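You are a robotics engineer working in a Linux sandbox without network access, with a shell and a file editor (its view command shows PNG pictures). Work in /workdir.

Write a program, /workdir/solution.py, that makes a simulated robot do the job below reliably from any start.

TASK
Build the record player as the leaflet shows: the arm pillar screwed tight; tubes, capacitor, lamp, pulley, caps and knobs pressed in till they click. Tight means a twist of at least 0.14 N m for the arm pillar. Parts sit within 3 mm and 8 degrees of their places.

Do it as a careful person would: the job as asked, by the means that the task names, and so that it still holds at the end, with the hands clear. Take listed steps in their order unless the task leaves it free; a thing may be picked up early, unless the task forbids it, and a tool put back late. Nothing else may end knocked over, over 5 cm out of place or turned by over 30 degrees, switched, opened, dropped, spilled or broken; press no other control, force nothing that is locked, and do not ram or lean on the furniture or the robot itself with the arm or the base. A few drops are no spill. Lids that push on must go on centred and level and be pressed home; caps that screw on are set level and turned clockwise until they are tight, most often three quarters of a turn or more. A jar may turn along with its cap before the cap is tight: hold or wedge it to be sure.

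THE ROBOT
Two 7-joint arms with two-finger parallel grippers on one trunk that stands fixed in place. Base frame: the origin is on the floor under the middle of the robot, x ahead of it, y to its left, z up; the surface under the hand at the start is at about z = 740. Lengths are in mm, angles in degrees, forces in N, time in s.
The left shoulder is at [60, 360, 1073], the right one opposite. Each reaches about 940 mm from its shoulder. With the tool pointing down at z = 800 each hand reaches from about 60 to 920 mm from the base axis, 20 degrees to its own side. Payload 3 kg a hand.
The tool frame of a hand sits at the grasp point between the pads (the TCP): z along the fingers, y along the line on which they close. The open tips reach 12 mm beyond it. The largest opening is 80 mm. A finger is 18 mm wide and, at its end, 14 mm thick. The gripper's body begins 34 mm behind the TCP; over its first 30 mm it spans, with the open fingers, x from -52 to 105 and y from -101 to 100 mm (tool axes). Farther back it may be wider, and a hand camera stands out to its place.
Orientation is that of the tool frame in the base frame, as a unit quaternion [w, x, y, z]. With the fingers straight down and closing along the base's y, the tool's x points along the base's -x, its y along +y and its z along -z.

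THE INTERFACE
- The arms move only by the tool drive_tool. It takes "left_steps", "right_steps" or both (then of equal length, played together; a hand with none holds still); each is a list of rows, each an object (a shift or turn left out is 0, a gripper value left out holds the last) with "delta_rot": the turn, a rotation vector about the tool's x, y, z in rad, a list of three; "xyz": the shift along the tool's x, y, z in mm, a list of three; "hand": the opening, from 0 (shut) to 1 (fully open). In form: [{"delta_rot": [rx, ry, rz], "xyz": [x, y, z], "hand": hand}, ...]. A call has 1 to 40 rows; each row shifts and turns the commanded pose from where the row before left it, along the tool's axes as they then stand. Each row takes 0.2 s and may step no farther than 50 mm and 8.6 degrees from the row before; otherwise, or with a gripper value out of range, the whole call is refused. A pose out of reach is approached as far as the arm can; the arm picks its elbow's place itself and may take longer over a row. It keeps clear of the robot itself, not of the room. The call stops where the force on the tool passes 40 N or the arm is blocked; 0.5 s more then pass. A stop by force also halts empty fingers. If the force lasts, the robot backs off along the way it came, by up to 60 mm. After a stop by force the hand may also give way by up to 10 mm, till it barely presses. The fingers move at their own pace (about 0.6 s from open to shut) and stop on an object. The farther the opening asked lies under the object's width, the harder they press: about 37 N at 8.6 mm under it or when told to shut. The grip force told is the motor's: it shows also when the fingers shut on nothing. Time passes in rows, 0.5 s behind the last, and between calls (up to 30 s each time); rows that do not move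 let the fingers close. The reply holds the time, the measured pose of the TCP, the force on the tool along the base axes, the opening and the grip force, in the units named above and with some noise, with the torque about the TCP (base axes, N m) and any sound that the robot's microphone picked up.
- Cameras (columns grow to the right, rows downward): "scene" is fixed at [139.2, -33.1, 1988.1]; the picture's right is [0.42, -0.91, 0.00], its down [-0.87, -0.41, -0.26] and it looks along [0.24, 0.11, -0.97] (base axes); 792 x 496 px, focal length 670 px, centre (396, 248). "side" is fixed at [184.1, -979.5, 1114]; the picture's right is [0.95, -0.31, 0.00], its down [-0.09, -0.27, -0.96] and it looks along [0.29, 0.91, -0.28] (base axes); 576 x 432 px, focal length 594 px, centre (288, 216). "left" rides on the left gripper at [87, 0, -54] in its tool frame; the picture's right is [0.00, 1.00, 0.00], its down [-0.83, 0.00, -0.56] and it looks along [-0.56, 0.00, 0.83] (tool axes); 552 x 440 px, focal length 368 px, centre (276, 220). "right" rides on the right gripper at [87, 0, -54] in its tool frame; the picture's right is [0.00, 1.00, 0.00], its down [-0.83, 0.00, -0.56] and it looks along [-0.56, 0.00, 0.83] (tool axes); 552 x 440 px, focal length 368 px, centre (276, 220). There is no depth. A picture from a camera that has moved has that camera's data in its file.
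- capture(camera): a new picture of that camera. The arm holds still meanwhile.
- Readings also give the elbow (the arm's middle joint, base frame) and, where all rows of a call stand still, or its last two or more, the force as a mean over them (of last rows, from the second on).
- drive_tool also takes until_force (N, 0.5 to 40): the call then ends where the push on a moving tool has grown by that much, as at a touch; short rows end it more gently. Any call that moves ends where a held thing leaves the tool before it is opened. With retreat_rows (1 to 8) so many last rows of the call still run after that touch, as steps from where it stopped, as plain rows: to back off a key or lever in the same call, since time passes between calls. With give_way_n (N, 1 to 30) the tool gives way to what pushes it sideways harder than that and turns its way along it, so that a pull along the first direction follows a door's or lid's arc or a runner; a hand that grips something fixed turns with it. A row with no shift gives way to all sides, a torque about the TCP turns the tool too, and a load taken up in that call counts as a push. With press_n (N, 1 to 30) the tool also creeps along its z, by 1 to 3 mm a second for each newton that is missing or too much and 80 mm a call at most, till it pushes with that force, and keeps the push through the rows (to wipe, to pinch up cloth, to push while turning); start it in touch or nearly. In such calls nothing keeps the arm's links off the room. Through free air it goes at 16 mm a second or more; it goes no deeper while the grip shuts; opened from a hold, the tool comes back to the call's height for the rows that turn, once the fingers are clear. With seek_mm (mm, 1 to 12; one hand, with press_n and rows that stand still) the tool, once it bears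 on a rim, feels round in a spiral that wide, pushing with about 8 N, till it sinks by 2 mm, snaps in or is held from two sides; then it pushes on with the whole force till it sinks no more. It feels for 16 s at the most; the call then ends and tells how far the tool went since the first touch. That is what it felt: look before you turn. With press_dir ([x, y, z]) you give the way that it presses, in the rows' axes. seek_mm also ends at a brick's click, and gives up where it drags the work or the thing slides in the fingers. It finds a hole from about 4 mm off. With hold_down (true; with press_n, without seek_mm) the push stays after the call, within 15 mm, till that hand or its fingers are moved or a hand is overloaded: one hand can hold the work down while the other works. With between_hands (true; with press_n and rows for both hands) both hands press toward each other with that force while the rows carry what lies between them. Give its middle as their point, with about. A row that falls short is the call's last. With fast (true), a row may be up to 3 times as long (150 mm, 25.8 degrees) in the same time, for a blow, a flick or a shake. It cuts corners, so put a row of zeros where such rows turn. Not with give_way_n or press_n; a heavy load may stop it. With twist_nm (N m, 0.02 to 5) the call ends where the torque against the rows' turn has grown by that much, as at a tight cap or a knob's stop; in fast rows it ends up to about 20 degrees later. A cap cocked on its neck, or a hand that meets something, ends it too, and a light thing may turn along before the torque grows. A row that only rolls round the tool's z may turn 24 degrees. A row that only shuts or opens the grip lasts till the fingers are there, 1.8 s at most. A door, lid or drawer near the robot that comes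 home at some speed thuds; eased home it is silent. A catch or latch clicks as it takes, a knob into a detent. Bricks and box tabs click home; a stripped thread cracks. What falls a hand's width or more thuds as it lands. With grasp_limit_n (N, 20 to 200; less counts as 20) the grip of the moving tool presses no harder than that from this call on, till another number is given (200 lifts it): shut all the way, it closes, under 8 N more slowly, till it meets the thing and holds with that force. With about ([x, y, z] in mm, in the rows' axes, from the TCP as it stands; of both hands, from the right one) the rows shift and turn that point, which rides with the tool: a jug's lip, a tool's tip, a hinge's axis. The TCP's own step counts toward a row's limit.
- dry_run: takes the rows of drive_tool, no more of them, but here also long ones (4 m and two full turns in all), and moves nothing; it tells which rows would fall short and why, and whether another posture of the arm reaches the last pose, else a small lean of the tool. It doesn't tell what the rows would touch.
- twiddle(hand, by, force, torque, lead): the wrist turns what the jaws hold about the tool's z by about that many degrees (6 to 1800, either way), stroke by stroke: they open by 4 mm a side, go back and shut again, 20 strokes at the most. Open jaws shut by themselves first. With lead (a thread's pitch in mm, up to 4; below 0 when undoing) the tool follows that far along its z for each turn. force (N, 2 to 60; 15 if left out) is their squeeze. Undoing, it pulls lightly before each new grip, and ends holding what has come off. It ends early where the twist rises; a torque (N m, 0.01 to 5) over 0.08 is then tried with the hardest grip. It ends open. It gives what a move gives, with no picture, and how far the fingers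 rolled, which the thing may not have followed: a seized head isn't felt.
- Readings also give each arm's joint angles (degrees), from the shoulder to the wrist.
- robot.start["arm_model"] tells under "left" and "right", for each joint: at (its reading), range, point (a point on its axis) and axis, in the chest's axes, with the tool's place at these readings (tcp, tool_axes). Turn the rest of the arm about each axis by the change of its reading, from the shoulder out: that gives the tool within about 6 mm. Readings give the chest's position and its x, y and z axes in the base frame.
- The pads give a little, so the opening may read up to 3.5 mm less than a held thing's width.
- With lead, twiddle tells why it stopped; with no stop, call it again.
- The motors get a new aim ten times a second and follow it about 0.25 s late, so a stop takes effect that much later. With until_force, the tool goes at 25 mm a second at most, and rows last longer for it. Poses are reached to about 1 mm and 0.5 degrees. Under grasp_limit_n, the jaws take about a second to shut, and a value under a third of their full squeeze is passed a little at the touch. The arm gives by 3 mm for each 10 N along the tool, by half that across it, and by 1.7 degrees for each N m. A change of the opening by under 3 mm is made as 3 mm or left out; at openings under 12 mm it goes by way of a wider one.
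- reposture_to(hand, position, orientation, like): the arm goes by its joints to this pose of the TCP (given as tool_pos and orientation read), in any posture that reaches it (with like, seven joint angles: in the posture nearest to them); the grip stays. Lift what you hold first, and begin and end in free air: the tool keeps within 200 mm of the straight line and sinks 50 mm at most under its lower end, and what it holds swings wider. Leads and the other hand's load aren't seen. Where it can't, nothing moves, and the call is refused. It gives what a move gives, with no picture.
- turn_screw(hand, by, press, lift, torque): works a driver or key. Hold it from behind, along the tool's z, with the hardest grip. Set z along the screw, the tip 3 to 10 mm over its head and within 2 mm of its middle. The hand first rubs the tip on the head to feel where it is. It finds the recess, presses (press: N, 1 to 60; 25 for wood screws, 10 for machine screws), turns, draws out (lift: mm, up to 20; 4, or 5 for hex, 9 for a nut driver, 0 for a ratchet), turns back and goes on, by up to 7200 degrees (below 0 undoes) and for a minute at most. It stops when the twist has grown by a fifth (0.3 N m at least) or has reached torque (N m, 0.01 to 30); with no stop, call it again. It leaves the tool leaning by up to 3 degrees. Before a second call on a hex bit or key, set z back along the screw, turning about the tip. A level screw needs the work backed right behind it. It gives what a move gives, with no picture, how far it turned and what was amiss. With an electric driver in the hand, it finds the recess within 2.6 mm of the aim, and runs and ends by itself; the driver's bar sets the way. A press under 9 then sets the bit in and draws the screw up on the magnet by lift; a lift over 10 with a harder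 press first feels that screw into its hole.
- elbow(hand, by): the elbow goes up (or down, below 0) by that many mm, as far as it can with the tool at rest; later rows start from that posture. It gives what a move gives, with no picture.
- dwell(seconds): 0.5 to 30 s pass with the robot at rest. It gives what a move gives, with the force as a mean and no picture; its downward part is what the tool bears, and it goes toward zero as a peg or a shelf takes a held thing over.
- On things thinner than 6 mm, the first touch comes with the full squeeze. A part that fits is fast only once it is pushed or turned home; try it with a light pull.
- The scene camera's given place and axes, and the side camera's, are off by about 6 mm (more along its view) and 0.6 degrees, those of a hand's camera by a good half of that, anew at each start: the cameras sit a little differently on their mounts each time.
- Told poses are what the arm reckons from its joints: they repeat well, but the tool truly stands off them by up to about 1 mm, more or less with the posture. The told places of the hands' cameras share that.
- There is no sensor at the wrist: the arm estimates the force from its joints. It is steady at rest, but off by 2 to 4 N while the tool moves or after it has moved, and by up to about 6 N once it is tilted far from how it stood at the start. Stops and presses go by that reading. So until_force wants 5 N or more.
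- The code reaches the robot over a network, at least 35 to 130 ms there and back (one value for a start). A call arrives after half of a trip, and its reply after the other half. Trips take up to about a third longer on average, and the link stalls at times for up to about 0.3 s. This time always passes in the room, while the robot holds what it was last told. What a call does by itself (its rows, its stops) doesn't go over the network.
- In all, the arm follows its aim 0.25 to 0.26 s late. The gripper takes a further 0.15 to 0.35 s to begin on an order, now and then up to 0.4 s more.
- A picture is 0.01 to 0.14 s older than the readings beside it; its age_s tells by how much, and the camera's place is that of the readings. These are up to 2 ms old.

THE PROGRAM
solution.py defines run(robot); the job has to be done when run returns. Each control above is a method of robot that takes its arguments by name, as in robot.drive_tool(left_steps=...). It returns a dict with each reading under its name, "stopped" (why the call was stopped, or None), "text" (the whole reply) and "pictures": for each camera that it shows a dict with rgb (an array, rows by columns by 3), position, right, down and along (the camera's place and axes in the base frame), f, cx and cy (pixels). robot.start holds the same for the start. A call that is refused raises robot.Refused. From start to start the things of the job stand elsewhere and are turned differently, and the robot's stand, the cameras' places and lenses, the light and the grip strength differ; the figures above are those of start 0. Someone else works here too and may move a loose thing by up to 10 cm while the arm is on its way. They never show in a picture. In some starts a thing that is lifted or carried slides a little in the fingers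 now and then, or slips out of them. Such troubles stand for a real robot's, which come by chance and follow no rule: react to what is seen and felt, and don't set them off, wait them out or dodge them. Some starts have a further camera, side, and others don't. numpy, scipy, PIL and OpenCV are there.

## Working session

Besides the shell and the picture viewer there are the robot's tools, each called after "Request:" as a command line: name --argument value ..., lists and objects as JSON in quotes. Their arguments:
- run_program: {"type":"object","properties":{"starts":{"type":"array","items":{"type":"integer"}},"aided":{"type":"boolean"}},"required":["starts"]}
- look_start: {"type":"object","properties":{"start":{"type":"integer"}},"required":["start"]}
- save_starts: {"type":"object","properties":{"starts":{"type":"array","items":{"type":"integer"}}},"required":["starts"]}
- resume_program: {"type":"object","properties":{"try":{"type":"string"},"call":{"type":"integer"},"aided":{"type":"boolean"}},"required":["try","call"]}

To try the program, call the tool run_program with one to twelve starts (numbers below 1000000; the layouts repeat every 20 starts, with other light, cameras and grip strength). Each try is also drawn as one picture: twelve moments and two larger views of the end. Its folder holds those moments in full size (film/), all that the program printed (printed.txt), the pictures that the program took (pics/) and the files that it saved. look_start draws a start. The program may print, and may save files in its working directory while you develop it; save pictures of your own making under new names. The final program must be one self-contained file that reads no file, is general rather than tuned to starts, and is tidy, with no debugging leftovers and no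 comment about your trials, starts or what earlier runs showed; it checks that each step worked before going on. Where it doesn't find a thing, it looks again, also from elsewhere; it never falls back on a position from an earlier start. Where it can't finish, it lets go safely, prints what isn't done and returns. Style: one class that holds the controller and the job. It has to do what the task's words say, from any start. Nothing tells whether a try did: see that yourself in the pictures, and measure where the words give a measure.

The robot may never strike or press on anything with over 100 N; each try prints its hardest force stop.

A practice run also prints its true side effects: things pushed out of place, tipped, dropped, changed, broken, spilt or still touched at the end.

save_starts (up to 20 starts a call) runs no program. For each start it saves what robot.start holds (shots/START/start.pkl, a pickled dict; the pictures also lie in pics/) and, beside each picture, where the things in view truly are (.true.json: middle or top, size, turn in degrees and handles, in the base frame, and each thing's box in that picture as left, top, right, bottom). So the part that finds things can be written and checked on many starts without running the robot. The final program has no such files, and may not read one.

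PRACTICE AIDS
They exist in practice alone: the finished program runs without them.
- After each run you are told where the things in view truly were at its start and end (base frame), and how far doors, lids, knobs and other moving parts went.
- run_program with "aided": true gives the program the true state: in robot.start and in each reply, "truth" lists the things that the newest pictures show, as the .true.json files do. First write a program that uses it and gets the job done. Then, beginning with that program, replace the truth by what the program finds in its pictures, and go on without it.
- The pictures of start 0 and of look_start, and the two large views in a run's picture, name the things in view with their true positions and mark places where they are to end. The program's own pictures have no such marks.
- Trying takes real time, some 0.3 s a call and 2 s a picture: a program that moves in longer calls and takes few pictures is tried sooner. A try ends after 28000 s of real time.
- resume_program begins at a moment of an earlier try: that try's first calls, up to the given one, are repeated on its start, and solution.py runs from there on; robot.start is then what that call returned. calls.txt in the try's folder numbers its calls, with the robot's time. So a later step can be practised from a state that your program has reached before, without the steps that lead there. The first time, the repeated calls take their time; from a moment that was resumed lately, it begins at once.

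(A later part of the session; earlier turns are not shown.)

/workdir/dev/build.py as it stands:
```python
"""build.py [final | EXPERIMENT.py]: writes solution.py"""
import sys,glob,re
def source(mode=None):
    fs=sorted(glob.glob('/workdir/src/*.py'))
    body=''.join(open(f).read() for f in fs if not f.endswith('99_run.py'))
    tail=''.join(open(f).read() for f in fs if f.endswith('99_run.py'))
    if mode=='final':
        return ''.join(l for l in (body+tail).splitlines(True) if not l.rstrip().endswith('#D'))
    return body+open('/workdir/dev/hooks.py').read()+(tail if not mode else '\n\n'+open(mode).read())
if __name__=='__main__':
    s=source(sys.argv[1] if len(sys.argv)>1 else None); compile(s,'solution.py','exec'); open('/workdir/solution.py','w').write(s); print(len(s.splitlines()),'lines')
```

```bash
cd /workdir; cat src/30_find.py
```

```text
    # ------------------------------------------------------------------ finding things

    def mosaic(self, views, height, hidden):
        """A map of how far a level plane looks lighter and warmer than the table, 4 mm to the cell."""
        grid = np.stack(np.meshgrid(np.arange(150, 1200, 4.0), np.arange(-800, 800, 4.0), [height], indexing="ij"), -1)[:, :, 0]
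        total, count = np.zeros(grid.shape[:2]), np.zeros(grid.shape[:2])
        for view in views:
            bare = self.expect(view, hidden)[1] < 0
            seen = np.log(view.rgb + 8)
            light, warm = seen.mean(2), seen[..., 0] - seen[..., 2]
            greyest = bare & (warm < np.percentile(warm[bare], 35)) & (light > np.percentile(light[bare], 15))
            pale = np.clip((light - np.median(light[greyest]) - 0.1) / 0.25, 0, 1)
            pale *= np.clip((warm - np.median(warm[greyest]) - 0.01) / 0.05, 0, 1)
            pixels = self.project(view, grid)
            shown = self.in_frame(view, pixels) & (self.sample(bare.astype(np.float32), pixels) > 0.99)
            total += shown * self.sample(pale.astype(np.float32), pixels)
            count += shown
        return grid, ((total - count / 2) / np.maximum(count, 1)).astype(np.float32)

    def find_patches(self, views, middle, span, light, dark, yaws, hidden):
        """The turns and places round a middle at which one rectangle looks light and the rest of a larger one dark."""
        grid, pale = self.mosaic(views, middle[2], hidden)
        cells = np.stack(np.meshgrid(*[np.arange(-260, 261, 4.0)] * 2, [0.0], indexing="ij"), -1)[:, :, 0]
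        scores = []
        for yaw in yaws:
            local = (cells @ turn("z", yaw))[..., :2]
            inner, outer = (((local >= low) & (local <= high)).all(-1) for low, high in (light, dark))
            kernel = inner / inner.sum() - (outer & ~inner) / (outer & ~inner).sum()
            scores.append(cv2.filter2D(pale, -1, kernel.astype(np.float32), borderType=cv2.BORDER_CONSTANT))
        best, turns = np.max(scores, 0), np.argmax(scores, 0)
        peaks = np.argwhere((best == ndimage.maximum_filter(best, 9)) & (np.abs(grid - middle)[..., :2] < span).all(-1))
        peaks = sorted(map(tuple, peaks), key=lambda cell: -best[cell])[:5]
        return [(yaws[turns[cell]], grid[cell]) for cell in peaks]

    def find_deck(self, views):
        half = np.array(DECK_HALF)
        for yaw, place in self.find_patches(views, [600, 0, self.table + DECK_HEIGHT], (350, 500), (-half, half),
                                            (-half - 20, half + 20), range(-90, 90, 3), []):
            ways = [Record(name="chassis", shape=DECK, p=place, R=turn("z", yaw + more)) for more in (0, 180)]
            shown = [view for view in views if self.in_frame(view, self.project(view, place), -50)]
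            shares = [np.mean([self.fit([view], copy(deck), [], (6, 6, 3, 0.3, 0.3, 2), (14, 10, 6, 3, 2)) for view in shown] or [0])
                      for deck in ways]
            if max(shares) > 0.5:
                deck = ways[int(np.argmax(shares))]
                self.fit(shown, deck, [], (6, 6, 2, 0, 0, 2), (10, 6, 4))
                return deck
        return None

    def find_leaflet(self, views):
        """The leaflet that leans behind the chassis."""
        half, found = LEAFLET_HALF, [(0.3, None)]
        for yaw, place in self.find_patches(views, self.deck.p + [260, 0, -DECK_HEIGHT], (130, 250), ((0, -half), (30, half)),
                                            ((-25, -half - 30), (30, half + 30)), range(-30, 31, 2), [self.deck]):
            for aside in (0, -25, 25):
                R = turn("z", yaw)
                board = Record(name="leaflet", shape=LEAFLET, p=place + aside * R[:, 1], R=R @ turn("y", LEAFLET_LEAN))
                found.append((self.fit(views, board, [self.deck], (6, 15, 0.5, 0, 1, 2), (14, 10, 6, 3, 2), R), board))
        return max(found, key=lambda item: item[0])[1]

    def expect(self, view, things):
        """The picture that the known things and the fingers should give: log colours and indices."""
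        height, width = view.rgb.shape[:2]
        pixels = np.stack(np.meshgrid(np.arange(1.5, width, 4), np.arange(1.5, height, 4)), -1)
        _, colour, index = self.cast(view, pixels.reshape(-1, 2), things + [view.fingers])
        colour, index = colour.reshape(*pixels.shape[:2], 3), index.reshape(pixels.shape[:2])
        return [cv2.resize(image.astype(np.float32), (width, height), interpolation=cv2.INTER_NEAREST) for image in (colour, index)]

    def balance(self, view, things):
        """Takes the light's strength and tint out of a picture, and marks what the known things don't or can't explain."""
        seen, (expected, index) = np.log(view.rgb + 8), self.expect(view, things + self.surroundings)
        flat = cv2.erode((np.abs(cv2.Laplacian(expected[..., 0], -1)) < 1e-3).astype(np.uint8), np.ones((7, 7))) > 0
        bare = flat & ((index < 0) | np.isclose(expected[..., 0], math.log(BEIGE[0]), atol=0.01))
        gain = cv2.GaussianBlur(seen, (0, 0), 0.8) - expected
        local = np.median(gain[bare], 0) if bare.any() else np.zeros(3)
        for slack, size in ((0.3, 60), (0.15, 30), (0.1, 20)):
            weight = (bare * self.likeness(gain - local, np.zeros(3), 0.08, slack)).astype(np.float32)[::4, ::4, None] + 1e-4
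            small = np.concatenate([(gain - local)[::4, ::4] * (weight - 1e-4), weight], 2).astype(np.float32)
            small = cv2.GaussianBlur(small, (0, 0), size / 4)
            local = local + cv2.resize(small[..., :3] / (small[..., 3:] + 0.01), seen.shape[1::-1])
        view.plain = (gain - local + expected).astype(np.float32)
        light = seen.mean(2)
        glints = cv2.GaussianBlur(np.clip(light - cv2.medianBlur(light, 5) - 0.08, 0, 0.2), (0, 0), 3) / 0.012
        mat = np.isclose(expected[..., 0], math.log(MAT[0]), atol=0.01).astype(np.uint8)
        ringed = cv2.erode(cv2.dilate(mat, np.ones((15, 15))), np.ones((21, 21)))
        odd = bare * np.clip(1 - self.likeness(gain - local, np.zeros(3), 0.1, 0.22) + glints, 0, 1)
        view.odd = np.maximum(odd, 0.7 * ringed).astype(np.float32)

    @staticmethod
    def likeness(seen, colour, hue_slack=None, light_slack=0.4):
        """How alike log colours are, from 0 to 1."""
        gap = seen - colour
        light = gap.mean(-1)
        if hue_slack is None:
            hue_slack = 0.09 + 0.25 * np.linalg.norm(colour - colour.mean(-1, keepdims=True), axis=-1)
        return np.exp(-0.5 * (((gap - light[..., None]) ** 2).sum(-1) / hue_slack ** 2 + (light / light_slack) ** 2))

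    def seeds(self, view, key, count=4):
        """Pixels at which a part's key patch may lie, each with its merit."""
        colour, _, radius = key
        size = radius * view.f / (view.p[2] - self.table) * max(-view.R[2, 2], 0.7)
        like = (view.odd * self.likeness(view.plain, np.log(colour))).astype(np.float32)
        blob = cv2.GaussianBlur(like, (0, 0), 0.6 * size) - 0.8 * cv2.GaussianBlur(like, (0, 0), 1.5 * size)
        rows, columns = np.nonzero((blob == ndimage.maximum_filter(blob, int(2 * size) | 1)) & (blob > 0.07))
        return sorted(zip(blob[rows, columns], np.c_[columns, rows].astype(float)), key=lambda seed: -seed[0])[:count]

    def guesses(self, view, name, key, pixel, pose, others):
        """The likeliest places of a part in a resting pose (its axes and height) whose key patch lies near a pixel."""
        model, (lying, height) = KINDS[name], pose
        low, high = self.bounds(model.shape)
        step = min(12.0, 400 / np.linalg.norm(np.maximum(high - key[1], key[1] - low)))
        span = 360 if model.symmetry == 1 or abs(lying[2, 2]) < 0.99 else 180 if model.symmetry else 1
        scale = view.f / (view.p[2] - self.table)
        grain, reach = max(1.5, 0.8 * scale), (key[2] + 3) * scale
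        shifts = np.stack(np.meshgrid(*[np.arange(-reach, reach + 0.1, grain)] * 2), -1).reshape(-1, 2)
        shifts = shifts[np.hypot(*shifts.T) < reach]
        others, slopes, found = others + [view.fingers], self.slopes(view), []
        spacing = max(4.0, 4 * scale, len(self.outline(model.shape, 300 * UP, 4 / scale)[0]) / 75)
        for yaw in np.arange(0, span, step):
            R = turn("z", yaw) @ lying
            patch = R @ key[1]

            def place(at):
                ray = self.rays(view, at[None])[0]
                return view.p + ray * (height + patch[2] - view.p[2]) / min(ray[2], -0.1) - patch

            part = Record(name=name, shape=model.shape, R=R, p=place(pixel))
            edges = self.edges(view, part, others, spacing)
            if len(edges.pixels) > 8:
                spots = edges.pixels[:, None] + shifts
                gradient = sum(self.sample(slopes[k], spots) * edges.normals[:, None, k:k + 1] for k in (0, 1))
                score = np.clip(self.response(gradient, edges) / 0.3, -0.3, np.where(edges.faint, 0.5, 1)[:, None]).sum(0)
                best = np.argsort(-score)[:40]
                beside = (edges.pixels + np.array([2.5, -2.5])[:, None, None] * edges.normals).reshape(-1, 2)
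                colours = self.cast(view, beside, [part] + others)[1]
                alike = self.likeness(self.sample(view.plain, beside[:, None] + shifts[best]), colours[:, None], None, 0.5).mean(0)
                score = score[best] / (len(spots) + 10) * alike
                part.p = place(pixel + shifts[best[score.argmax()]])
                found.append((score.max(), part))
        scores = np.array([score for score, _ in found])
        peaks = np.flatnonzero((scores >= np.roll(scores, 1)) & (scores >= np.roll(scores, -1)) & (scores > 0.15))
        return [found[k][1] for k in peaks[np.argsort(-scores[peaks])][:2]]

    def colour_fit(self, view, part, others):
        """How much of the part is in view, how well its colours agree, and how bare it is round it."""
        low, high = self.bounds(part.shape)
        corners = np.array([np.where(corner, high, low) for corner in np.ndindex(2, 2, 2)])
        pixels = self.project(view, corners @ part.R.T + part.p)
        low, high = pixels.min(0), pixels.max(0)
        grid = np.stack(np.meshgrid(*np.linspace(1.1 * low - 0.1 * high, 1.1 * high - 0.1 * low, 32).T), -1).reshape(-1, 2)
        whole = self.cast(view, grid, [part])[2] == 0
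        _, colour, index = self.cast(view, grid, [part] + others + [view.fingers])
        seen, framed = self.sample(view.plain, grid), self.in_frame(view, grid)
        inside = (index == 0) & framed
        ring = np.diff([ndimage.binary_dilation(whole.reshape(32, 32), iterations=k) for k in (1, 3)], axis=0).ravel()
        ring &= framed & (index != len(others) + 1)
        if not inside.any() or not ring.any():
            return 0.0, 0.0, 0.0
        return (inside.sum() / whole.sum(), self.likeness(seen[inside], colour[inside], None, 0.5).mean(),
                self.likeness(seen[ring], colour[ring] - 0.1, 0.12, 0.35).mean())

    def showing(self, views, part, others, least):
        """The views in which at least this share of a part should be seen."""
        size = np.ptp(self.bounds(part.shape))
        views = [view for view in views if self.in_frame(view, self.project(view, part.p), -4 * size)]
        return [view for view in views if self.colour_fit(view, part, others)[0] > least]

    def judge(self, views, part, others, reaches=(4, 3, 2), freedom=(4, 4, 0, 0, 0, 8), least=0.5):
        """Fits a part to the pictures that show it; notes the share of its edges that fit, and how sure it is."""
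        views, part.share, part.sure = self.showing(views, part, others, least), 0.0, 0.0
        if views:
            part.share = self.fit(views, part, others, freedom, reaches)
            _, colours, bare = np.mean([self.colour_fit(view, part, others) for view in views], 0)
            part.terms = part.share, colours, bare, len(views)  #D
            part.sure = part.share * math.sqrt(colours * bare)
        return part

    def polish(self, views, part, others, **options):
        """Tries poses near that of a resting part, and the part turned end for end; gives the surest."""
        middle, aside = KINDS[part.name].keys[0][1], unit(np.cross(UP, part.R[:, 2] + 0.1 * part.R[:, 1]))
        nudges = [(0, 0, 0), (0, 3, 0), (0, -3, 0), (0, 0, 3), (0, 0, -3)]
        if abs(part.R[2, 2]) < 0.9:
            nudges += [(5, 2, 0), (-5, 2, 0), (5, -2, 0), (-5, -2, 0), (180, 0, 0), (180, 0, 4), (180, 0, -4)]
        tries = []
        for yaw, sideways, lengthways in nudges:
            new = copy(part)
            new.R = turn("z", yaw) @ part.R
            new.p = part.p + ((part.R - new.R) @ middle) * [1, 1, 0] + sideways * aside + lengthways * np.cross(aside, UP)
            tries.append(self.judge(views, new, others, (4, 3, 2, 2), **options))
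        return max(tries, key=lambda new: new.sure + new.share / 4)

    def reverse(self, part):
        """Turns the pose of a cap or ring end for end."""
        part.p, part.R = part.p + self.bounds(part.shape)[1][2] * part.R[:, 2], part.R * [1, -1, -1]

    def bore_fit(self, views, part, others):
        """Above 0 as far as those ends of a cap that show bear out which of them is bored, below 0 as far as they gainsay it."""
        (body, top, bore), votes = part.shape, 0.0
        rings = np.multiply.outer([0.0, 0.5 * bore.r0, (bore.r0 + body.r0) / 2], turn("z", np.arange(0, 360, 20.0)[:, None])[:, :, 0])
        for view, (height, sign) in product(views, ((0.0, 1), (top.z1, -1))):
            points = part.p + (rings + height * UP) @ part.R.T
            pixels = self.project(view, points)
            if sign * unit(points[0, 0] - view.p) @ part.R[:, 2] > 0.35 and self.in_frame(view, pixels).all():
                if (self.cast(view, pixels.reshape(-1, 2), [part, view.fingers] + others)[2] == 0).mean() > 0.9:
                    light = np.log(self.sample(view.rgb, pixels).mean(-1) + 8)
                    votes += sign * np.clip(np.median(light[2]) - np.percentile(light[:2], 15) - 0.25, -0.2, 0.5)
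        return votes

    @cache
    def resting_poses(self, name):
        """The ways in which a part can rest on a level top, the usual one first: its axes and its origin's height."""
        model = KINDS[name]
        points, (tilt, height) = self.skin(model.shape, np.ptp(self.bounds(model.shape)) / 40), model.lies or (0, 0.0)
        poses = [(turn("y", tilt), height)]
        for heading in range(0, 360 // model.symmetry if model.symmetry else 1, 90):
            ways = turn("y", np.arange(181.0)[:, None]) @ turn("z", heading)
            heights = -(ways[:, 2] @ points.T).min(1)
            middles = heights + ways[:, 2] @ points.mean(0)
            for k in np.flatnonzero((middles == ndimage.minimum_filter(middles, 31, mode="mirror")) & (middles < 40)):
                if all(ways[k, 2] @ R[2] < 0.95 for R, _ in poses):
                    poses.append((ways[k], heights[k]))
        return poses

    @cache
    def leaning_poses(self, name):
        """Tilts all round, in which a fallen part may lie propped on something."""
        model, poses = KINDS[name], []
        points = self.skin(model.shape, np.ptp(self.bounds(model.shape)) / 10)
        for tilt in range(10, 180, 20):
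            for heading in np.arange(0, 360 / model.symmetry if model.symmetry else 1, 22.5 / math.sin(math.radians(tilt))):
                R = turn("y", tilt) @ turn("z", heading)
                if np.ptp(points @ R[2]) < 95:
                    poses.append((R, -(points @ R[2]).min()))
        return poses

    def levels(self, view, pixel, others):
        """The heights of the tops on which something that shows at this pixel may lie."""
        ray = self.rays(view, pixel[None])[0]
        for top in [self.table] + [thing.p[2] + thing.shape[0].high[2] for thing in others if thing.name in ("chassis", "platter")]:
            point = view.p + ray * (top + 10 - view.p[2]) / min(ray[2], -0.1)
            above, below = self.distance(np.array([point, point - 10 * UP]), others)
            if above > 0 and (top == self.table or below < 1) and self.distance(point - 10 * UP, self.surroundings) > 0:
                yield top

    def candidates(self, views, name, poses, others, wanted, leaning=False):
        """The places at which the pictures may show a part of this kind in one of the poses, the surest first."""
        found, freedom = [], (4, 4, 3, 6, 6, 8) if leaning else (4, 4, 0, 0, 0, 8)
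        seeds = [(*seed, view, key) for view in views for key in KINDS[name].keys for seed in self.seeds(view, key)]
        for _, pixel, view, key in sorted(seeds, key=lambda seed: -seed[0])[:6 if leaning else 40]:
            certain = [part for part in found if part.sure > CERTAIN]
            if len(certain) >= wanted:
                break
            for pose in [(R, top + height) for top in self.levels(view, pixel, others + certain) for R, height in poses]:
                for part in self.guesses(view, name, key, pixel, pose, others):
                    if not any(self.alike(part, old) for old in found) and not self.overlap(part, certain):
                        found.append(self.judge(views, part, others, freedom=freedom))
        best = []
        for part in sorted(found, key=lambda part: -part.sure):
            rivals = [other for other in best if other.R[2] @ part.R[2] > 0.95]
            if len(best) < 3 + min(len(poses), 5) and part.sure > SURE / 2 and not self.overlap(part, rivals):
                best.append(self.polish(views, part, others, freedom=freedom))
        for part in best:
            if self.bore_fit(views, part, others) < 0 if name in CAPS else name in RINGS and part.R[2, 2] < 0:
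                self.reverse(part)
            part.votes = name in CAPS and self.bore_fit(views, part, others)  #D
            part.sure *= 0.82 if leaning else 1.0 if part.R[2] @ poses[0][0][2] > 0.95 else 0.92
        return sorted(best, key=lambda part: -part.sure)

    @staticmethod
    def alike(one, other):
        """Whether two poses of a part come to nearly the same."""
        symmetry, cosines = KINDS[one.name].symmetry, (one.R * other.R).sum(0)
        around = abs(cosines[0]) if symmetry == 2 else cosines[0] if symmetry else 1.0
        return np.linalg.norm(one.p - other.p) < 2.5 and min(around, cosines[2]) > 0.99

    def overlap(self, part, others):
        """Whether the part would share its room with one of the others."""
        core = np.array([np.mean(self.bounds([solid]), 0) for solid in part.shape]) @ part.R.T + part.p
        return bool(others) and self.distance(core, others).min() < 0.5

    def missing(self):
        """The names of the parts that aren't accounted for."""
        known = self.things() + [arm.load for arm in self.arms if arm.load]
        return Counter(step.name for step in STEPS) - Counter(thing.name for thing in known)

    def forget(self, part):
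        self.loose = [other for other in self.loose if other is not part]

    def take_stock(self, views, fallen=True):
        """Forgets the loose parts that the pictures don't bear out, and looks in them for all that are missing."""
        for view in views:
            self.balance(view, self.things())
        for part in self.loose:
            others = self.things(but=part)
            if self.showing(views, part, others, 0.8):
                seen = self.judge(views, copy(part), others)
                if seen.sure < SURE and seen.share < 0.75:
                    self.log('refuted', part.name, part.p, seen.sure, seen.share)  #D
                    self.forget(part)
        for view in views if self.missing() else ():
            self.balance(view, self.things())
        found = []
        for name in filter(self.missing().get, KINDS):
            poses = self.resting_poses(name)[:None if fallen else 1]
            found += self.candidates(views, name, poses, self.things(), self.missing()[name])
            self.accept(found, CERTAIN)
            if fallen and name in self.missing():
                found += self.candidates(views, name, self.leaning_poses(name), self.things(), 1, leaning=True)
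        self.accept(found, DOUBTFUL)
        self.log('stock', len(views), 'missing', list(self.missing()))  #D

    def accept(self, found, least):
        """Takes the surest candidates for the missing parts; where one has proved false before, only a clear one."""
        for part in sorted(found, key=lambda part: -part.sure):
            bar = CLEAR if self.overlap(part, [ghost for ghost in self.ghosts if ghost.name == part.name]) else 0.0
            if part.name in self.missing() and part.sure > max(least, bar) and not self.overlap(part, self.things()):
                self.loose.append(part)
                self.log('found', part.name, part.p, part.R[:, 2], part.sure, (self.middle(part) - self.deck.p), part.votes)  #D
```

```bash
cd /workdir; cat dev/hooks.py dev/state.py dev/x_drop.py dev/edit.py dev/vis.py
```

```text
    def keep(self, arm, reply, tag=''):
        import pickle, inspect
        self.n_shots = getattr(self, 'n_shots', 0) + 1
        names = [f.function for f in inspect.stack()[2:6]]
        tag = tag or '_'.join([n for n in names if n not in ('look_from', 'look', 'look_at', '<listcomp>')][:2])
        pack = lambda t: t and dict(name=t.name, p=t.p.copy(), R=t.R.copy())
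        d = dict(reply['pictures'][arm.side], cam=arm.side, width=arm.width, camera=dict(vars(arm.camera)), tool=(arm.p, arm.R), q=arm.q, table=self.table,
                 load=pack(arm.load), things=[pack(t) for t in self.things()], built=len(self.built), tag=tag, truth=reply.get('truth'))
        pickle.dump(d, open(f'shot_{self.n_shots:03d}_{tag}.pkl', 'wb'))
        if 'recover' in tag and self.missing() and reply.get('truth') and getattr(self, 'told', None) is not self.mishap:
            for t in reply['truth']:
                if any(n in t['name'] and t['name'] != 'platter bearing' or n == t['name'].split()[-1] for n in self.missing()):
                    self.told = self.mishap; self.log('   truth', t['name'], np.array(t['centre']) - self.deck.p, 'tilt', t.get('tilt'), 'yaw', t['yaw'])
        if self.n_shots == 1:
            pickle.dump({k: v for k, v in self.robot.start.items()}, open('start.pkl', 'wb'))

    def log(self, *a):
        import time
        np.set_printoptions(precision=1, suppress=True, linewidth=200)
        with open('log.txt', 'a') as f:
            print(f'[{getattr(self, "n_shots", 0)} {getattr(self, "n_shots", 0) + getattr(self, "n_calls", 0)} {getattr(self, "clock", 0):.0f}s/{time.time() - T0:.0f}w{time.process_time():.0f}c]', *[round(float(x), 2) if isinstance(x, (float, np.floating)) else x for x in a], file=f)

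    def note(self, arm, tag, reply):
        lines = [l for l in reply['text'].splitlines() if not l.startswith(('left_', 'right_', 'time', 'chest', 'stops so')) and 'stopped in row' not in l and 'changed by' not in l and 'joints allow' not in l]
        at = (self.carried(arm).p if arm.load else arm.p) - self.focus.p
        self.log('   ', tag, at, 'F', arm.force, 'w', arm.width, *lines)

    def watch(self, control, arguments, reply):
        self.n_calls = getattr(self, 'n_calls', 0) + 1
        self.clock, self.last = reply['time'], reply
        if __import__('time').time() - T0 > CAP:
            self.log('CAP'); raise SystemExit('time cap')
        heard = [l for l in reply['text'].splitlines() if l.startswith('heard')]
        if heard and 'snap' not in heard[0] or reply['stopped'] and 'until_force' not in arguments and control != 'twiddle':
            self.log('   !', control, reply['stopped'], *heard, [k for k in arguments if 'steps' not in k])

    def final_look(self):
        if self.deck:
            for yaw in (0, 90, -90):
                self.look_at(self.deck.p + [0, 0, 20], 300, yaw, 34)


T0, CAP, Trouble = __import__('time').time(), 4500, RuntimeError
from vis import *
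def state(r,n):
    b=builder(r); w=load(b,r,[n],True)[0]; b.log=lambda *a:print(*a)
    k=w.d['built']; T=b.loose; b.loose,b.built=T[:len(T)-k],T[len(T)-k:]
    b.surroundings=[Record(shape=SURROUNDINGS,p=b.deck.p,R=b.deck.R)]
    for a in b.arms:
        if a is not w.arm: a.q=a.rest
    return b,w
if __name__=='__main__':
    b,w=state('runs/026_start200',52); arm=w.arm
    print(np.degrees(arm.limits).T, np.degrees(arm.q))
    part=[p for p in b.loose if p.name=='idler wheel'][0]; pl=b.plan_move(part,STEPS[2])
    print([np.degrees(h) for h in pl.hovers], pl.p)
    p,R=part.p+pl.ways[0]@pl.p, pl.ways[0]@pl.R
    arm.q=b.inverse(arm,p[None],R[None],arm.q[None])[0][0]; arm.p,arm.R=p,R; arm.width=40
    arm.load=Record(name=part.name,shape=part.shape,p=(part.p-p)@R,R=pl.R.T,width=40); b.forget(part)
    seat=b.seat(STEPS[2]); seat.R=pl.ways[-1]; p,R=b.carrying(arm,seat,STEPS[2].lead+14)
    goal=b.inverse(arm,p[None],R[None],pl.hovers[-1][None])[0][0]
    print(np.degrees(arm.q),np.degrees(goal))
    import types
    old=b.strain
    def strain(a,q):
        s=old(a,q); print('  strain inf',np.flatnonzero(~np.isfinite(s)),len(s),'maxdiff',np.abs(np.diff(q,axis=0)).max(), np.degrees(q[~np.isfinite(s)][:1])); return s
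    b.strain=strain
    for bow in (0,60,-60,130,-130,220,-220): print(bow,b.low_way(arm,goal,bow) is not None)
TRIES = 22
class Dropper(RecordPlayerBuilder):
    fuse, dropped = None, ()
    def hazard(self, arm, q):
        self.last_way = q
        return super().hazard(arm, q)
    def carry(self, arm, p, R, like):
        if not self.dropped:
            self.rng = np.random.default_rng(int(abs(self.deck.p[0] * 1000)))
        if len(self.steps_left()) not in self.dropped:
            self.dropped += (len(self.steps_left()),)
            if self.rng.random() < 0.6:
                self.fuse = -self.rng.uniform(0.2, 1.0)
        try:
            super().carry(arm, p, R, like)
        finally:
            self.fuse = None
    def follow(self, arm, places, ways, **stops):
        import sys
        if self.fuse is not None and sys._getframe(1).f_code.co_name == 'carry':
            if self.fuse < 0:
                self.fuse = max(1, int(-self.fuse * (len(self.last_way) - 1)))
            if self.fuse <= len(places):
                super().follow(arm, places[:self.fuse], ways[:self.fuse])
                self.log('DROP', arm.load.name, self.middle(self.carried(arm)) - self.deck.p)
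                name, arm.load, self.mishap = arm.load.name, None, arm.p - 20 * UP
                self.set_opening(arm, arm.width + 10)
                self.pause(arm, 3)
                raise Trouble(f'dropped the {name}')
            self.fuse -= len(places)
        return super().follow(arm, places, ways, **stops)
    def search(self, names):
        if any(name in self.missing() for name in names):
            self.examine(self.scan(70, 24), fallen=False)
    def assemble(self):
        for _ in range(4):
            try:
                return super().assemble()
            except Trouble as t:
                step = self.steps_left()[0]
                self.log('GAVE UP', step.name, t); print('GAVE UP', step.name, t)
                if step.name in ('tone arm', 'arm pillar'):
                    return
                if not self.seated(step):
                    self.built.append(self.seat(step))
                self.seated(step).fast = True

def run(robot):
    Dropper(robot).build()
def sub(p,old,new):
    p='/workdir/src/'+p; s=open(p).read()
    if s.count(old)!=1: print('FAILED sub',p,repr(old[:70]),s.count(old)); return
    open(p,'w').write(s.replace(old,new))
def cut(p,a,b,new):
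    p='/workdir/src/'+p; s=open(p).read()
    try: i=s.index(a); j=s.index(b,i+1) if b else len(s)
    except ValueError: print('FAILED cut',p,a,b); return
    open(p,'w').write(s[:i]+new+s[j:])
import sys,glob,pickle,time,os
os.environ['OMP_NUM_THREADS']='1'; os.environ['OPENBLAS_NUM_THREADS']='1'
sys.path.insert(0,'/workdir/dev')
from PIL import Image
from show import grid
import build
_s=build.source(); exec(compile(_s,'/workdir/dev/_all.py','exec')); open('/workdir/dev/_all.py','w').write(_s) if os.environ.get('ALL','1')=='1' else 0
np.set_printoptions(precision=2,suppress=True,linewidth=170)
TN={'output transformer':'transformer','platter bearing':'bearing','motor pulley':'pulley','amplifier tube':'tube','pilot lamp':'lamp'}
def shape_of(n): return DECK if n=='chassis' else LEAFLET if n=='leaflet' else KINDS[n].shape
def unpack(t): return t and Record(name=t['name'],p=t['p'].copy(),R=t['R'].copy(),shape=shape_of(t['name']))
def builder(run):
    f=run+'/start.pkl' if os.path.exists(run+'/start.pkl') else run
    return RecordPlayerBuilder(Record(start=pickle.load(open(f,'rb')),Refused=KeyError))
def load(b,run,nums=None,state=False):
    out=[]
    for f in sorted(glob.glob(run+'/shot_*.pkl')):
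        n=int(os.path.basename(f).split('_')[1])
        if nums is not None and n not in nums: continue
        d=pickle.load(open(f,'rb')); arm=b.arms[d['cam']=='right']; arm.width=d['width']; arm.p,arm.R=d['tool']; arm.q=d['q']
        if state:
            arm.camera=Record(**d['camera']); b.table=d['table']; T=[unpack(t) for t in d['things']]
            b.deck=([t for t in T if t.name=='chassis']+[None])[0]; b.leaflet=([t for t in T if t.name=='leaflet']+[None])[0]
            b.loose=[t for t in T if t.name in KINDS]; arm.load=unpack(d['load'])
        w=b.view_of(arm,d); w.tag=d['tag']; w.n=n; w.d=d; out.append(w)
    return out
def draw(b,w,things,others=[],s=2,crop=None,gamma=1):
    im=cv2.resize((255*(w.rgb/255)**gamma).astype('u1'),None,fx=s,fy=s,interpolation=cv2.INTER_CUBIC)
    allp=[]
    for t in things:
        e=b.edges(w,t,[o for o in things+others+[w.fingers] if o is not t])
        if not len(e.pixels): continue
        off,st=b.match(w,e,2); allp.append(e.pixels)
        for p,o,k in zip(e.pixels,off,st):
            cv2.circle(im,tuple(np.round(((p+.5)*s-.5)*16).astype(int)),14,(0,255,0) if abs(o)<1 and k>.08 else (255,0,0),-1,cv2.LINE_AA,4)
    if crop and allp:
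        c=(np.vstack(allp).min(0)+np.vstack(allp).max(0))/2*s
        im=cv2.getRectSubPix(im,(crop,crop),(float(round(c[0])),float(round(c[1]))))
    return im
def save(ims,cols,name='a'): Image.fromarray(grid(ims,cols)).save(f'/workdir/view/{name}.png')
def adjust(b,x,prior,model,n_views,reaches=(4,3,2,2,1.5),verbose=True):
    """model(x,k)->(view,thing,others); x refined by edge matches"""
    x=np.array(x,float); x0=x.copy(); prior=np.array(prior,float)
    for reach in reaches:
        Js,rs,ws=[],[],[]
        for k in range(n_views):
            w,t,o=model(x,k); e=b.edges(w,t,o)
            if not len(e.pixels): continue
            off,st=b.match(w,e,reach)
            eye=(w.p-t.p)@t.R; lo,hi=b.bounds(t.shape); step=3*np.linalg.norm(eye-(lo+hi)/2)/w.f
            n0=len(b.outline(t.shape,eye,step)[0])
            J=np.zeros((len(off),len(x)))
            for i in np.flatnonzero(prior>0):
                for h in(1e-4,-1e-4):
                    y=x.copy(); y[i]+=h; w2,t2,_=model(y,k)
                    if t2.shape is t.shape and (t2.p==t.p).all() and (t2.R==t.R).all() and (w2.p==w.p).all() and (w2.R==w.R).all(): break
                    L=b.outline(t2.shape,(w2.p-t2.p)@t2.R,step)[0]
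                    if len(L)==n0:
                        J[:,i]=((b.project(w2,L[e.index]@t2.R.T+t2.p)-e.pixels)*e.normals).sum(1)/h; break
            Js.append(J*prior); rs.append(off); ws.append(np.clip((st-.05)/.25,0,1))
        J=np.vstack(Js); r=np.concatenate(rs); tr=np.concatenate(ws); d=np.zeros(len(x)); tot=np.where(prior>0,(x-x0)/np.maximum(prior,1e-9),0)
        for width in reach*np.array([1,.6,.4,.3,.3]):
            wt=tr/(1+((r-J@d)/width)**2)**2
            H=J.T@(J*wt[:,None])+np.eye(len(x)); d=np.linalg.solve(H,J.T@(wt*r)-tot)
        x+=d*prior
        res=r-J@d
    if verbose: print('n',len(r),'rms',np.sqrt((wt*res**2).sum()/wt.sum()),'inl',np.mean((np.abs(res)<1)&(tr>0)))
    return x,np.sqrt(np.diag(np.linalg.inv(H)))*prior

def prepared(r):
    """builder with deck, calibration and leaflet from an e5-type run, and its scan views"""
    b=builder(r); W=load(b,r,range(19,35),True); c=r+'/cal.pkl'
    if not os.path.exists(c):
        b.log=lambda *a: None
        pickle.dump(b.find_leaflet(W+load(b,r,range(1,19))),open(c,'wb')); del b.log
    b.leaflet=pickle.load(open(c,'rb'))
    return b,W
```

```bash
cd /workdir; grep -h "refused" runs/02*/log.txt | sed 's/^\[[^]]*\]//' | sort | uniq -c | sort -rn | head -30; grep -h -A1 "TROUBLE.*no way there" runs/026*/log.txt | cut -c1-600 | head -6; cat runs/026_start203/printed.txt | cut -c1-700 | head; cat dev/plantest.py
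```

```text
      1  TROUBLE bearing reposture_to was refused: it found no way there; nothing moved
      1     refused right [ 65.7  46.2   2.5  74.  -34.9  83.8 -44.2] [ 72.3  50.3   0.   68.1 -41.1  84.3 -54.9] 0
      1     refused right [ 64.4  48.5   3.4  68.2  -4.1  75.2 -19.7] [ 71.8  55.8  -0.   57.4  -4.8  75.7 -26.6] 0
      1     refused right [ 61.6  42.4   1.8  79.6 -27.   82.9 -34.2] [ 72.3  50.3   0.   68.1 -41.1  84.3 -54.9] 1
      1     refused right [ 60.2  40.9   1.7  79.2   1.   74.5 -14.9] [ 71.8  55.8  -0.   57.4  -4.8  75.7 -26.6] 1
      1     refused right [ 52.3  34.1   1.6  91.9 -11.5  80.3 -14.3] [ 72.3  50.3   0.   68.1 -41.1  84.3 -54.9] 2
      1     refused right [ 47.9  25.7   4.2 101.4   6.4  72.8  -2.6] [ 71.8  55.8  -0.   57.4  -4.8  75.7 -26.6] 2
      1     refused right [ 30.    1.1 -10.5 109.3  -6.7  79.1  39.1] [ 97.7  40.1 -35.3  94.   -8.4  55.7 102.2] 2
      1     refused left [67.1 43.9  1.8 83.2 -2.6 55.6 59.7] [71.9 48.4 -0.  80.   0.  51.5 71.9] 0
      1     refused left [64.8 39.   0.6 86.6 -3.2 59.1  1.3] [71.9 48.4 -0.  80.   0.  51.5 11.9] 0
      1     refused left [63.4 39.4  1.6 86.1 -2.9 59.7 28.5] [71.9 48.4 -0.  80.   0.  51.5 41.9] 0
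      1     refused left [63.3 39.1  2.3 86.7 -4.4 59.1 47.5] [71.9 48.4 -0.  80.   0.  51.5 71.9] 1
      1     refused left [57.2 30.7  0.5 91.7 -3.4 68.3 13.9] [71.9 48.4 -0.  80.   0.  51.5 41.9] 1
      1     refused left [57.1 29.4  1.9 93.7 -7.  66.1 -8.9] [71.9 48.4 -0.  80.   0.  51.5 11.9] 1
      1     refused left [55.8 29.6  3.1 93.4 -7.1 66.6 21.5] [71.9 48.4 -0.  80.   0.  51.5 71.9] 2
      1     refused left [ 71.2  41.3 -10.7  86.9   5.6  53.3  -1.7] [ 71.9  48.4  -0.   80.    0.   51.5 -48.1] 2
      1     refused left [ 70.   44.9  -3.4  83.3   0.9  52.6 -23.9] [ 71.9  48.4  -0.   80.    0.   51.5 -48.1] 1
      1     refused left [ 69.5  46.7   0.2  81.5  -1.6  52.1 -35. ] [ 71.9  48.4  -0.   80.    0.   51.5 -48.1] 0
      1     refused left [ 65.5  44.    3.7  83.2  -3.7  55.5 -94.7] [  71.9   48.4   -0.    80.     0.    51.5 -108.1] 0
      1     refused left [ 62.6  39.    3.2  86.9  -5.3  58.8 -65.1] [ 71.9  48.4  -0.   80.    0.   51.5 -78.1] 0
      1     refused left [ 62.2  39.7   3.2  85.7  -3.5  60.2 -15.9] [ 71.9  48.4  -0.   80.    0.   51.5 -18.1] 0
      1     refused left [ 62.   39.7   3.5  85.8  -4.   60.  -83.3] [  71.9   48.4   -0.    80.     0.    51.5 -108.1] 1
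      1     refused left [ 56.7  29.6   2.2  93.4  -7.2  66.5 -83.8] [  71.9   48.4   -0.    80.     0.    51.5 -138.1] 2
      1     refused left [ 56.5  29.8   2.5  93.1  -7.3  66.8 -54. ] [ 71.9  48.4  -0.   80.    0.   51.5 -78.1] 1
      1     refused left [ 55.3  30.7   2.9  91.6  -4.2  68.4 -60.8] [  71.9   48.4   -0.    80.     0.    51.5 -108.1] 2
      1     refused left [ 54.8  30.8   3.4  91.5  -4.5  68.4 -15.3] [ 71.9  48.4  -0.   80.    0.   51.5 -18.1] 1
      1     refused left [ 44.5  10.5   0.9 107.2 -12.6  80.7 -30.5] [71.9 48.4 -0.  80.   0.  51.5 11.9] 2
      1     refused left [ 44.2  10.8   1.4 106.9 -12.8  81.  -30.4] [ 71.9  48.4  -0.   80.    0.   51.5 -78.1] 2
      1     refused left [ 43.3  33.9   2.1  88.4 -12.7  62.3 -89.4] [  71.5   40.8   -0.    85.4   -7.3   45.5 -143.8] 2
      1     refused left [ 42.4  12.8   1.2 103.6  -6.4  84.7 -14.4] [71.9 48.4 -0.  80.   0.  51.5 41.9] 2
[310 1820 3402s/4163w1761c] TROUBLE speed knob it found no way there; nothing moved 
[314 1836 3422s/4178w1762c] deck 0.88 0.88 [ 0.5 -0.5  0. ] -0.12
--
[314 1838 3428s/4183w1765c] TROUBLE speed knob it found no way there; nothing moved 
[318 1855 3450s/4200w1766c] deck 0.83 0.83 [ 0.3 -0.9  0. ] -0.16
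--
Not done: it found no way there; nothing moved; not fitted: bearing, pulley, idler wheel, platter, spindle cap, capacitor, tube, tube, lamp, transformer, speed knob, control knob, control knob, arm pillar, arm rest, tone arm, counterweight, pivot cap
from vis import *
def world(s):
    r=(glob.glob(f'runs/009_start{s}')+glob.glob(f'runs/010_start{s}'))[0]; b,W=prepared(r); b.loose=pickle.load(open(r+'/loose.pkl','rb'))
    for p in b.loose: p.shape=KINDS[p.name].shape
    b.surroundings=[Record(shape=SURROUNDINGS,p=b.deck.p,R=b.deck.R)]; b.log=lambda *a:None
    for a in b.arms: a.q=a.rest
    return b
say=lambda pl:'%s %s %.0f c%.1f h%.0f e%.0f w%.0f g%s'%(pl.ends[0].name,pl.arm.side[0],np.degrees(np.arctan2(pl.R[2,0],-pl.R[2,2])),pl.cost,pl.p[2],pl.p[0],pl.width,'/'.join('%g'%round(g) for g in pl.gaps))
def upto(b,name):
    for st in STEPS:
        if st.name==name: return st
        b.forget([p for p in b.loose if p.name==st.name][0]); b.built.append(b.seat(st))
def play(b,st,out):
    for k in range(5):
        try: pl=b.choose(st)
        except Trouble as e: out.append('NONE '+str(e)); b.built.append(b.seat(st)); return
        b.forget(pl.ends[0])
        if pl.ends[-1].step:
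            if pl.cost>6 and st.name!='lamp' : out.append(say(pl))
            b.built.append(b.seat(st)); return
        out.append('RELAY '+say(pl)); r=pl.ends[-1]; b.loose.append(Record(name=r.name,shape=r.shape,p=r.p,R=pl.ways[-1]))
    out.append('LOOP '+st.name)
if __name__=='__main__':
  for s in sys.argv[1:]:
    s,*only=s.split(':'); b=world(s); out=[]; t0=time.time()
    for st in [upto(b,only[0])] if only else STEPS: play(b,st,out)
    print(s,round(time.time()-t0),'s:','; '.join(out),flush=True)
```

View /workdir/start0/pics/000_scene.png

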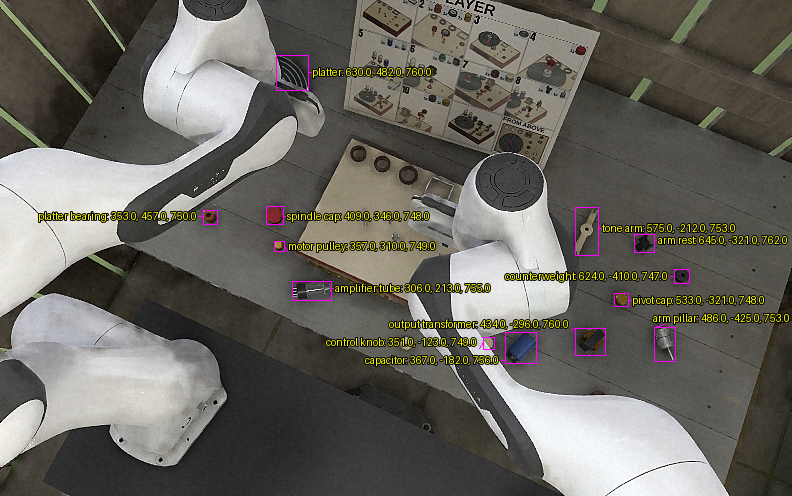

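```bash
cd /workdir; grep -h "refused" runs/02*/log.txt | sed 's/^\[[^]]*\]//' | grep -v "71.9"
```

```text
 TROUBLE bearing reposture_to was refused: it found no way there; nothing moved
    refused left [ 31.5  25.4   0.5 105.   -0.3  49.5  32. ] [-24.4 -37.9   0.  124.6  -4.2 102.4 -25. ] 2
    refused right [ 52.3  34.1   1.6  91.9 -11.5  80.3 -14.3] [ 72.3  50.3   0.   68.1 -41.1  84.3 -54.9] 2
    refused right [ 61.6  42.4   1.8  79.6 -27.   82.9 -34.2] [ 72.3  50.3   0.   68.1 -41.1  84.3 -54.9] 1
    refused right [ 65.7  46.2   2.5  74.  -34.9  83.8 -44.2] [ 72.3  50.3   0.   68.1 -41.1  84.3 -54.9] 0
    refused right [ 47.9  25.7   4.2 101.4   6.4  72.8  -2.6] [ 71.8  55.8  -0.   57.4  -4.8  75.7 -26.6] 2
    refused right [ 60.2  40.9   1.7  79.2   1.   74.5 -14.9] [ 71.8  55.8  -0.   57.4  -4.8  75.7 -26.6] 1
    refused right [ 64.4  48.5   3.4  68.2  -4.1  75.2 -19.7] [ 71.8  55.8  -0.   57.4  -4.8  75.7 -26.6] 0
    refused right [ 30.    1.1 -10.5 109.3  -6.7  79.1  39.1] [ 97.7  40.1 -35.3  94.   -8.4  55.7 102.2] 2
    refused left [ 43.3  33.9   2.1  88.4 -12.7  62.3 -89.4] [  71.5   40.8   -0.    85.4   -7.3   45.5 -143.8] 2
    refused left [  55.6   37.4    3.3   86.9  -11.5   54.  -115.9] [  71.5   40.8   -0.    85.4   -7.3   45.5 -143.8] 1
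    refused left [  61.8   39.2    4.    86.1  -11.7   49.9 -128.4] [  71.5   40.8   -0.    85.4   -7.3   45.5 -143.8] 0
```

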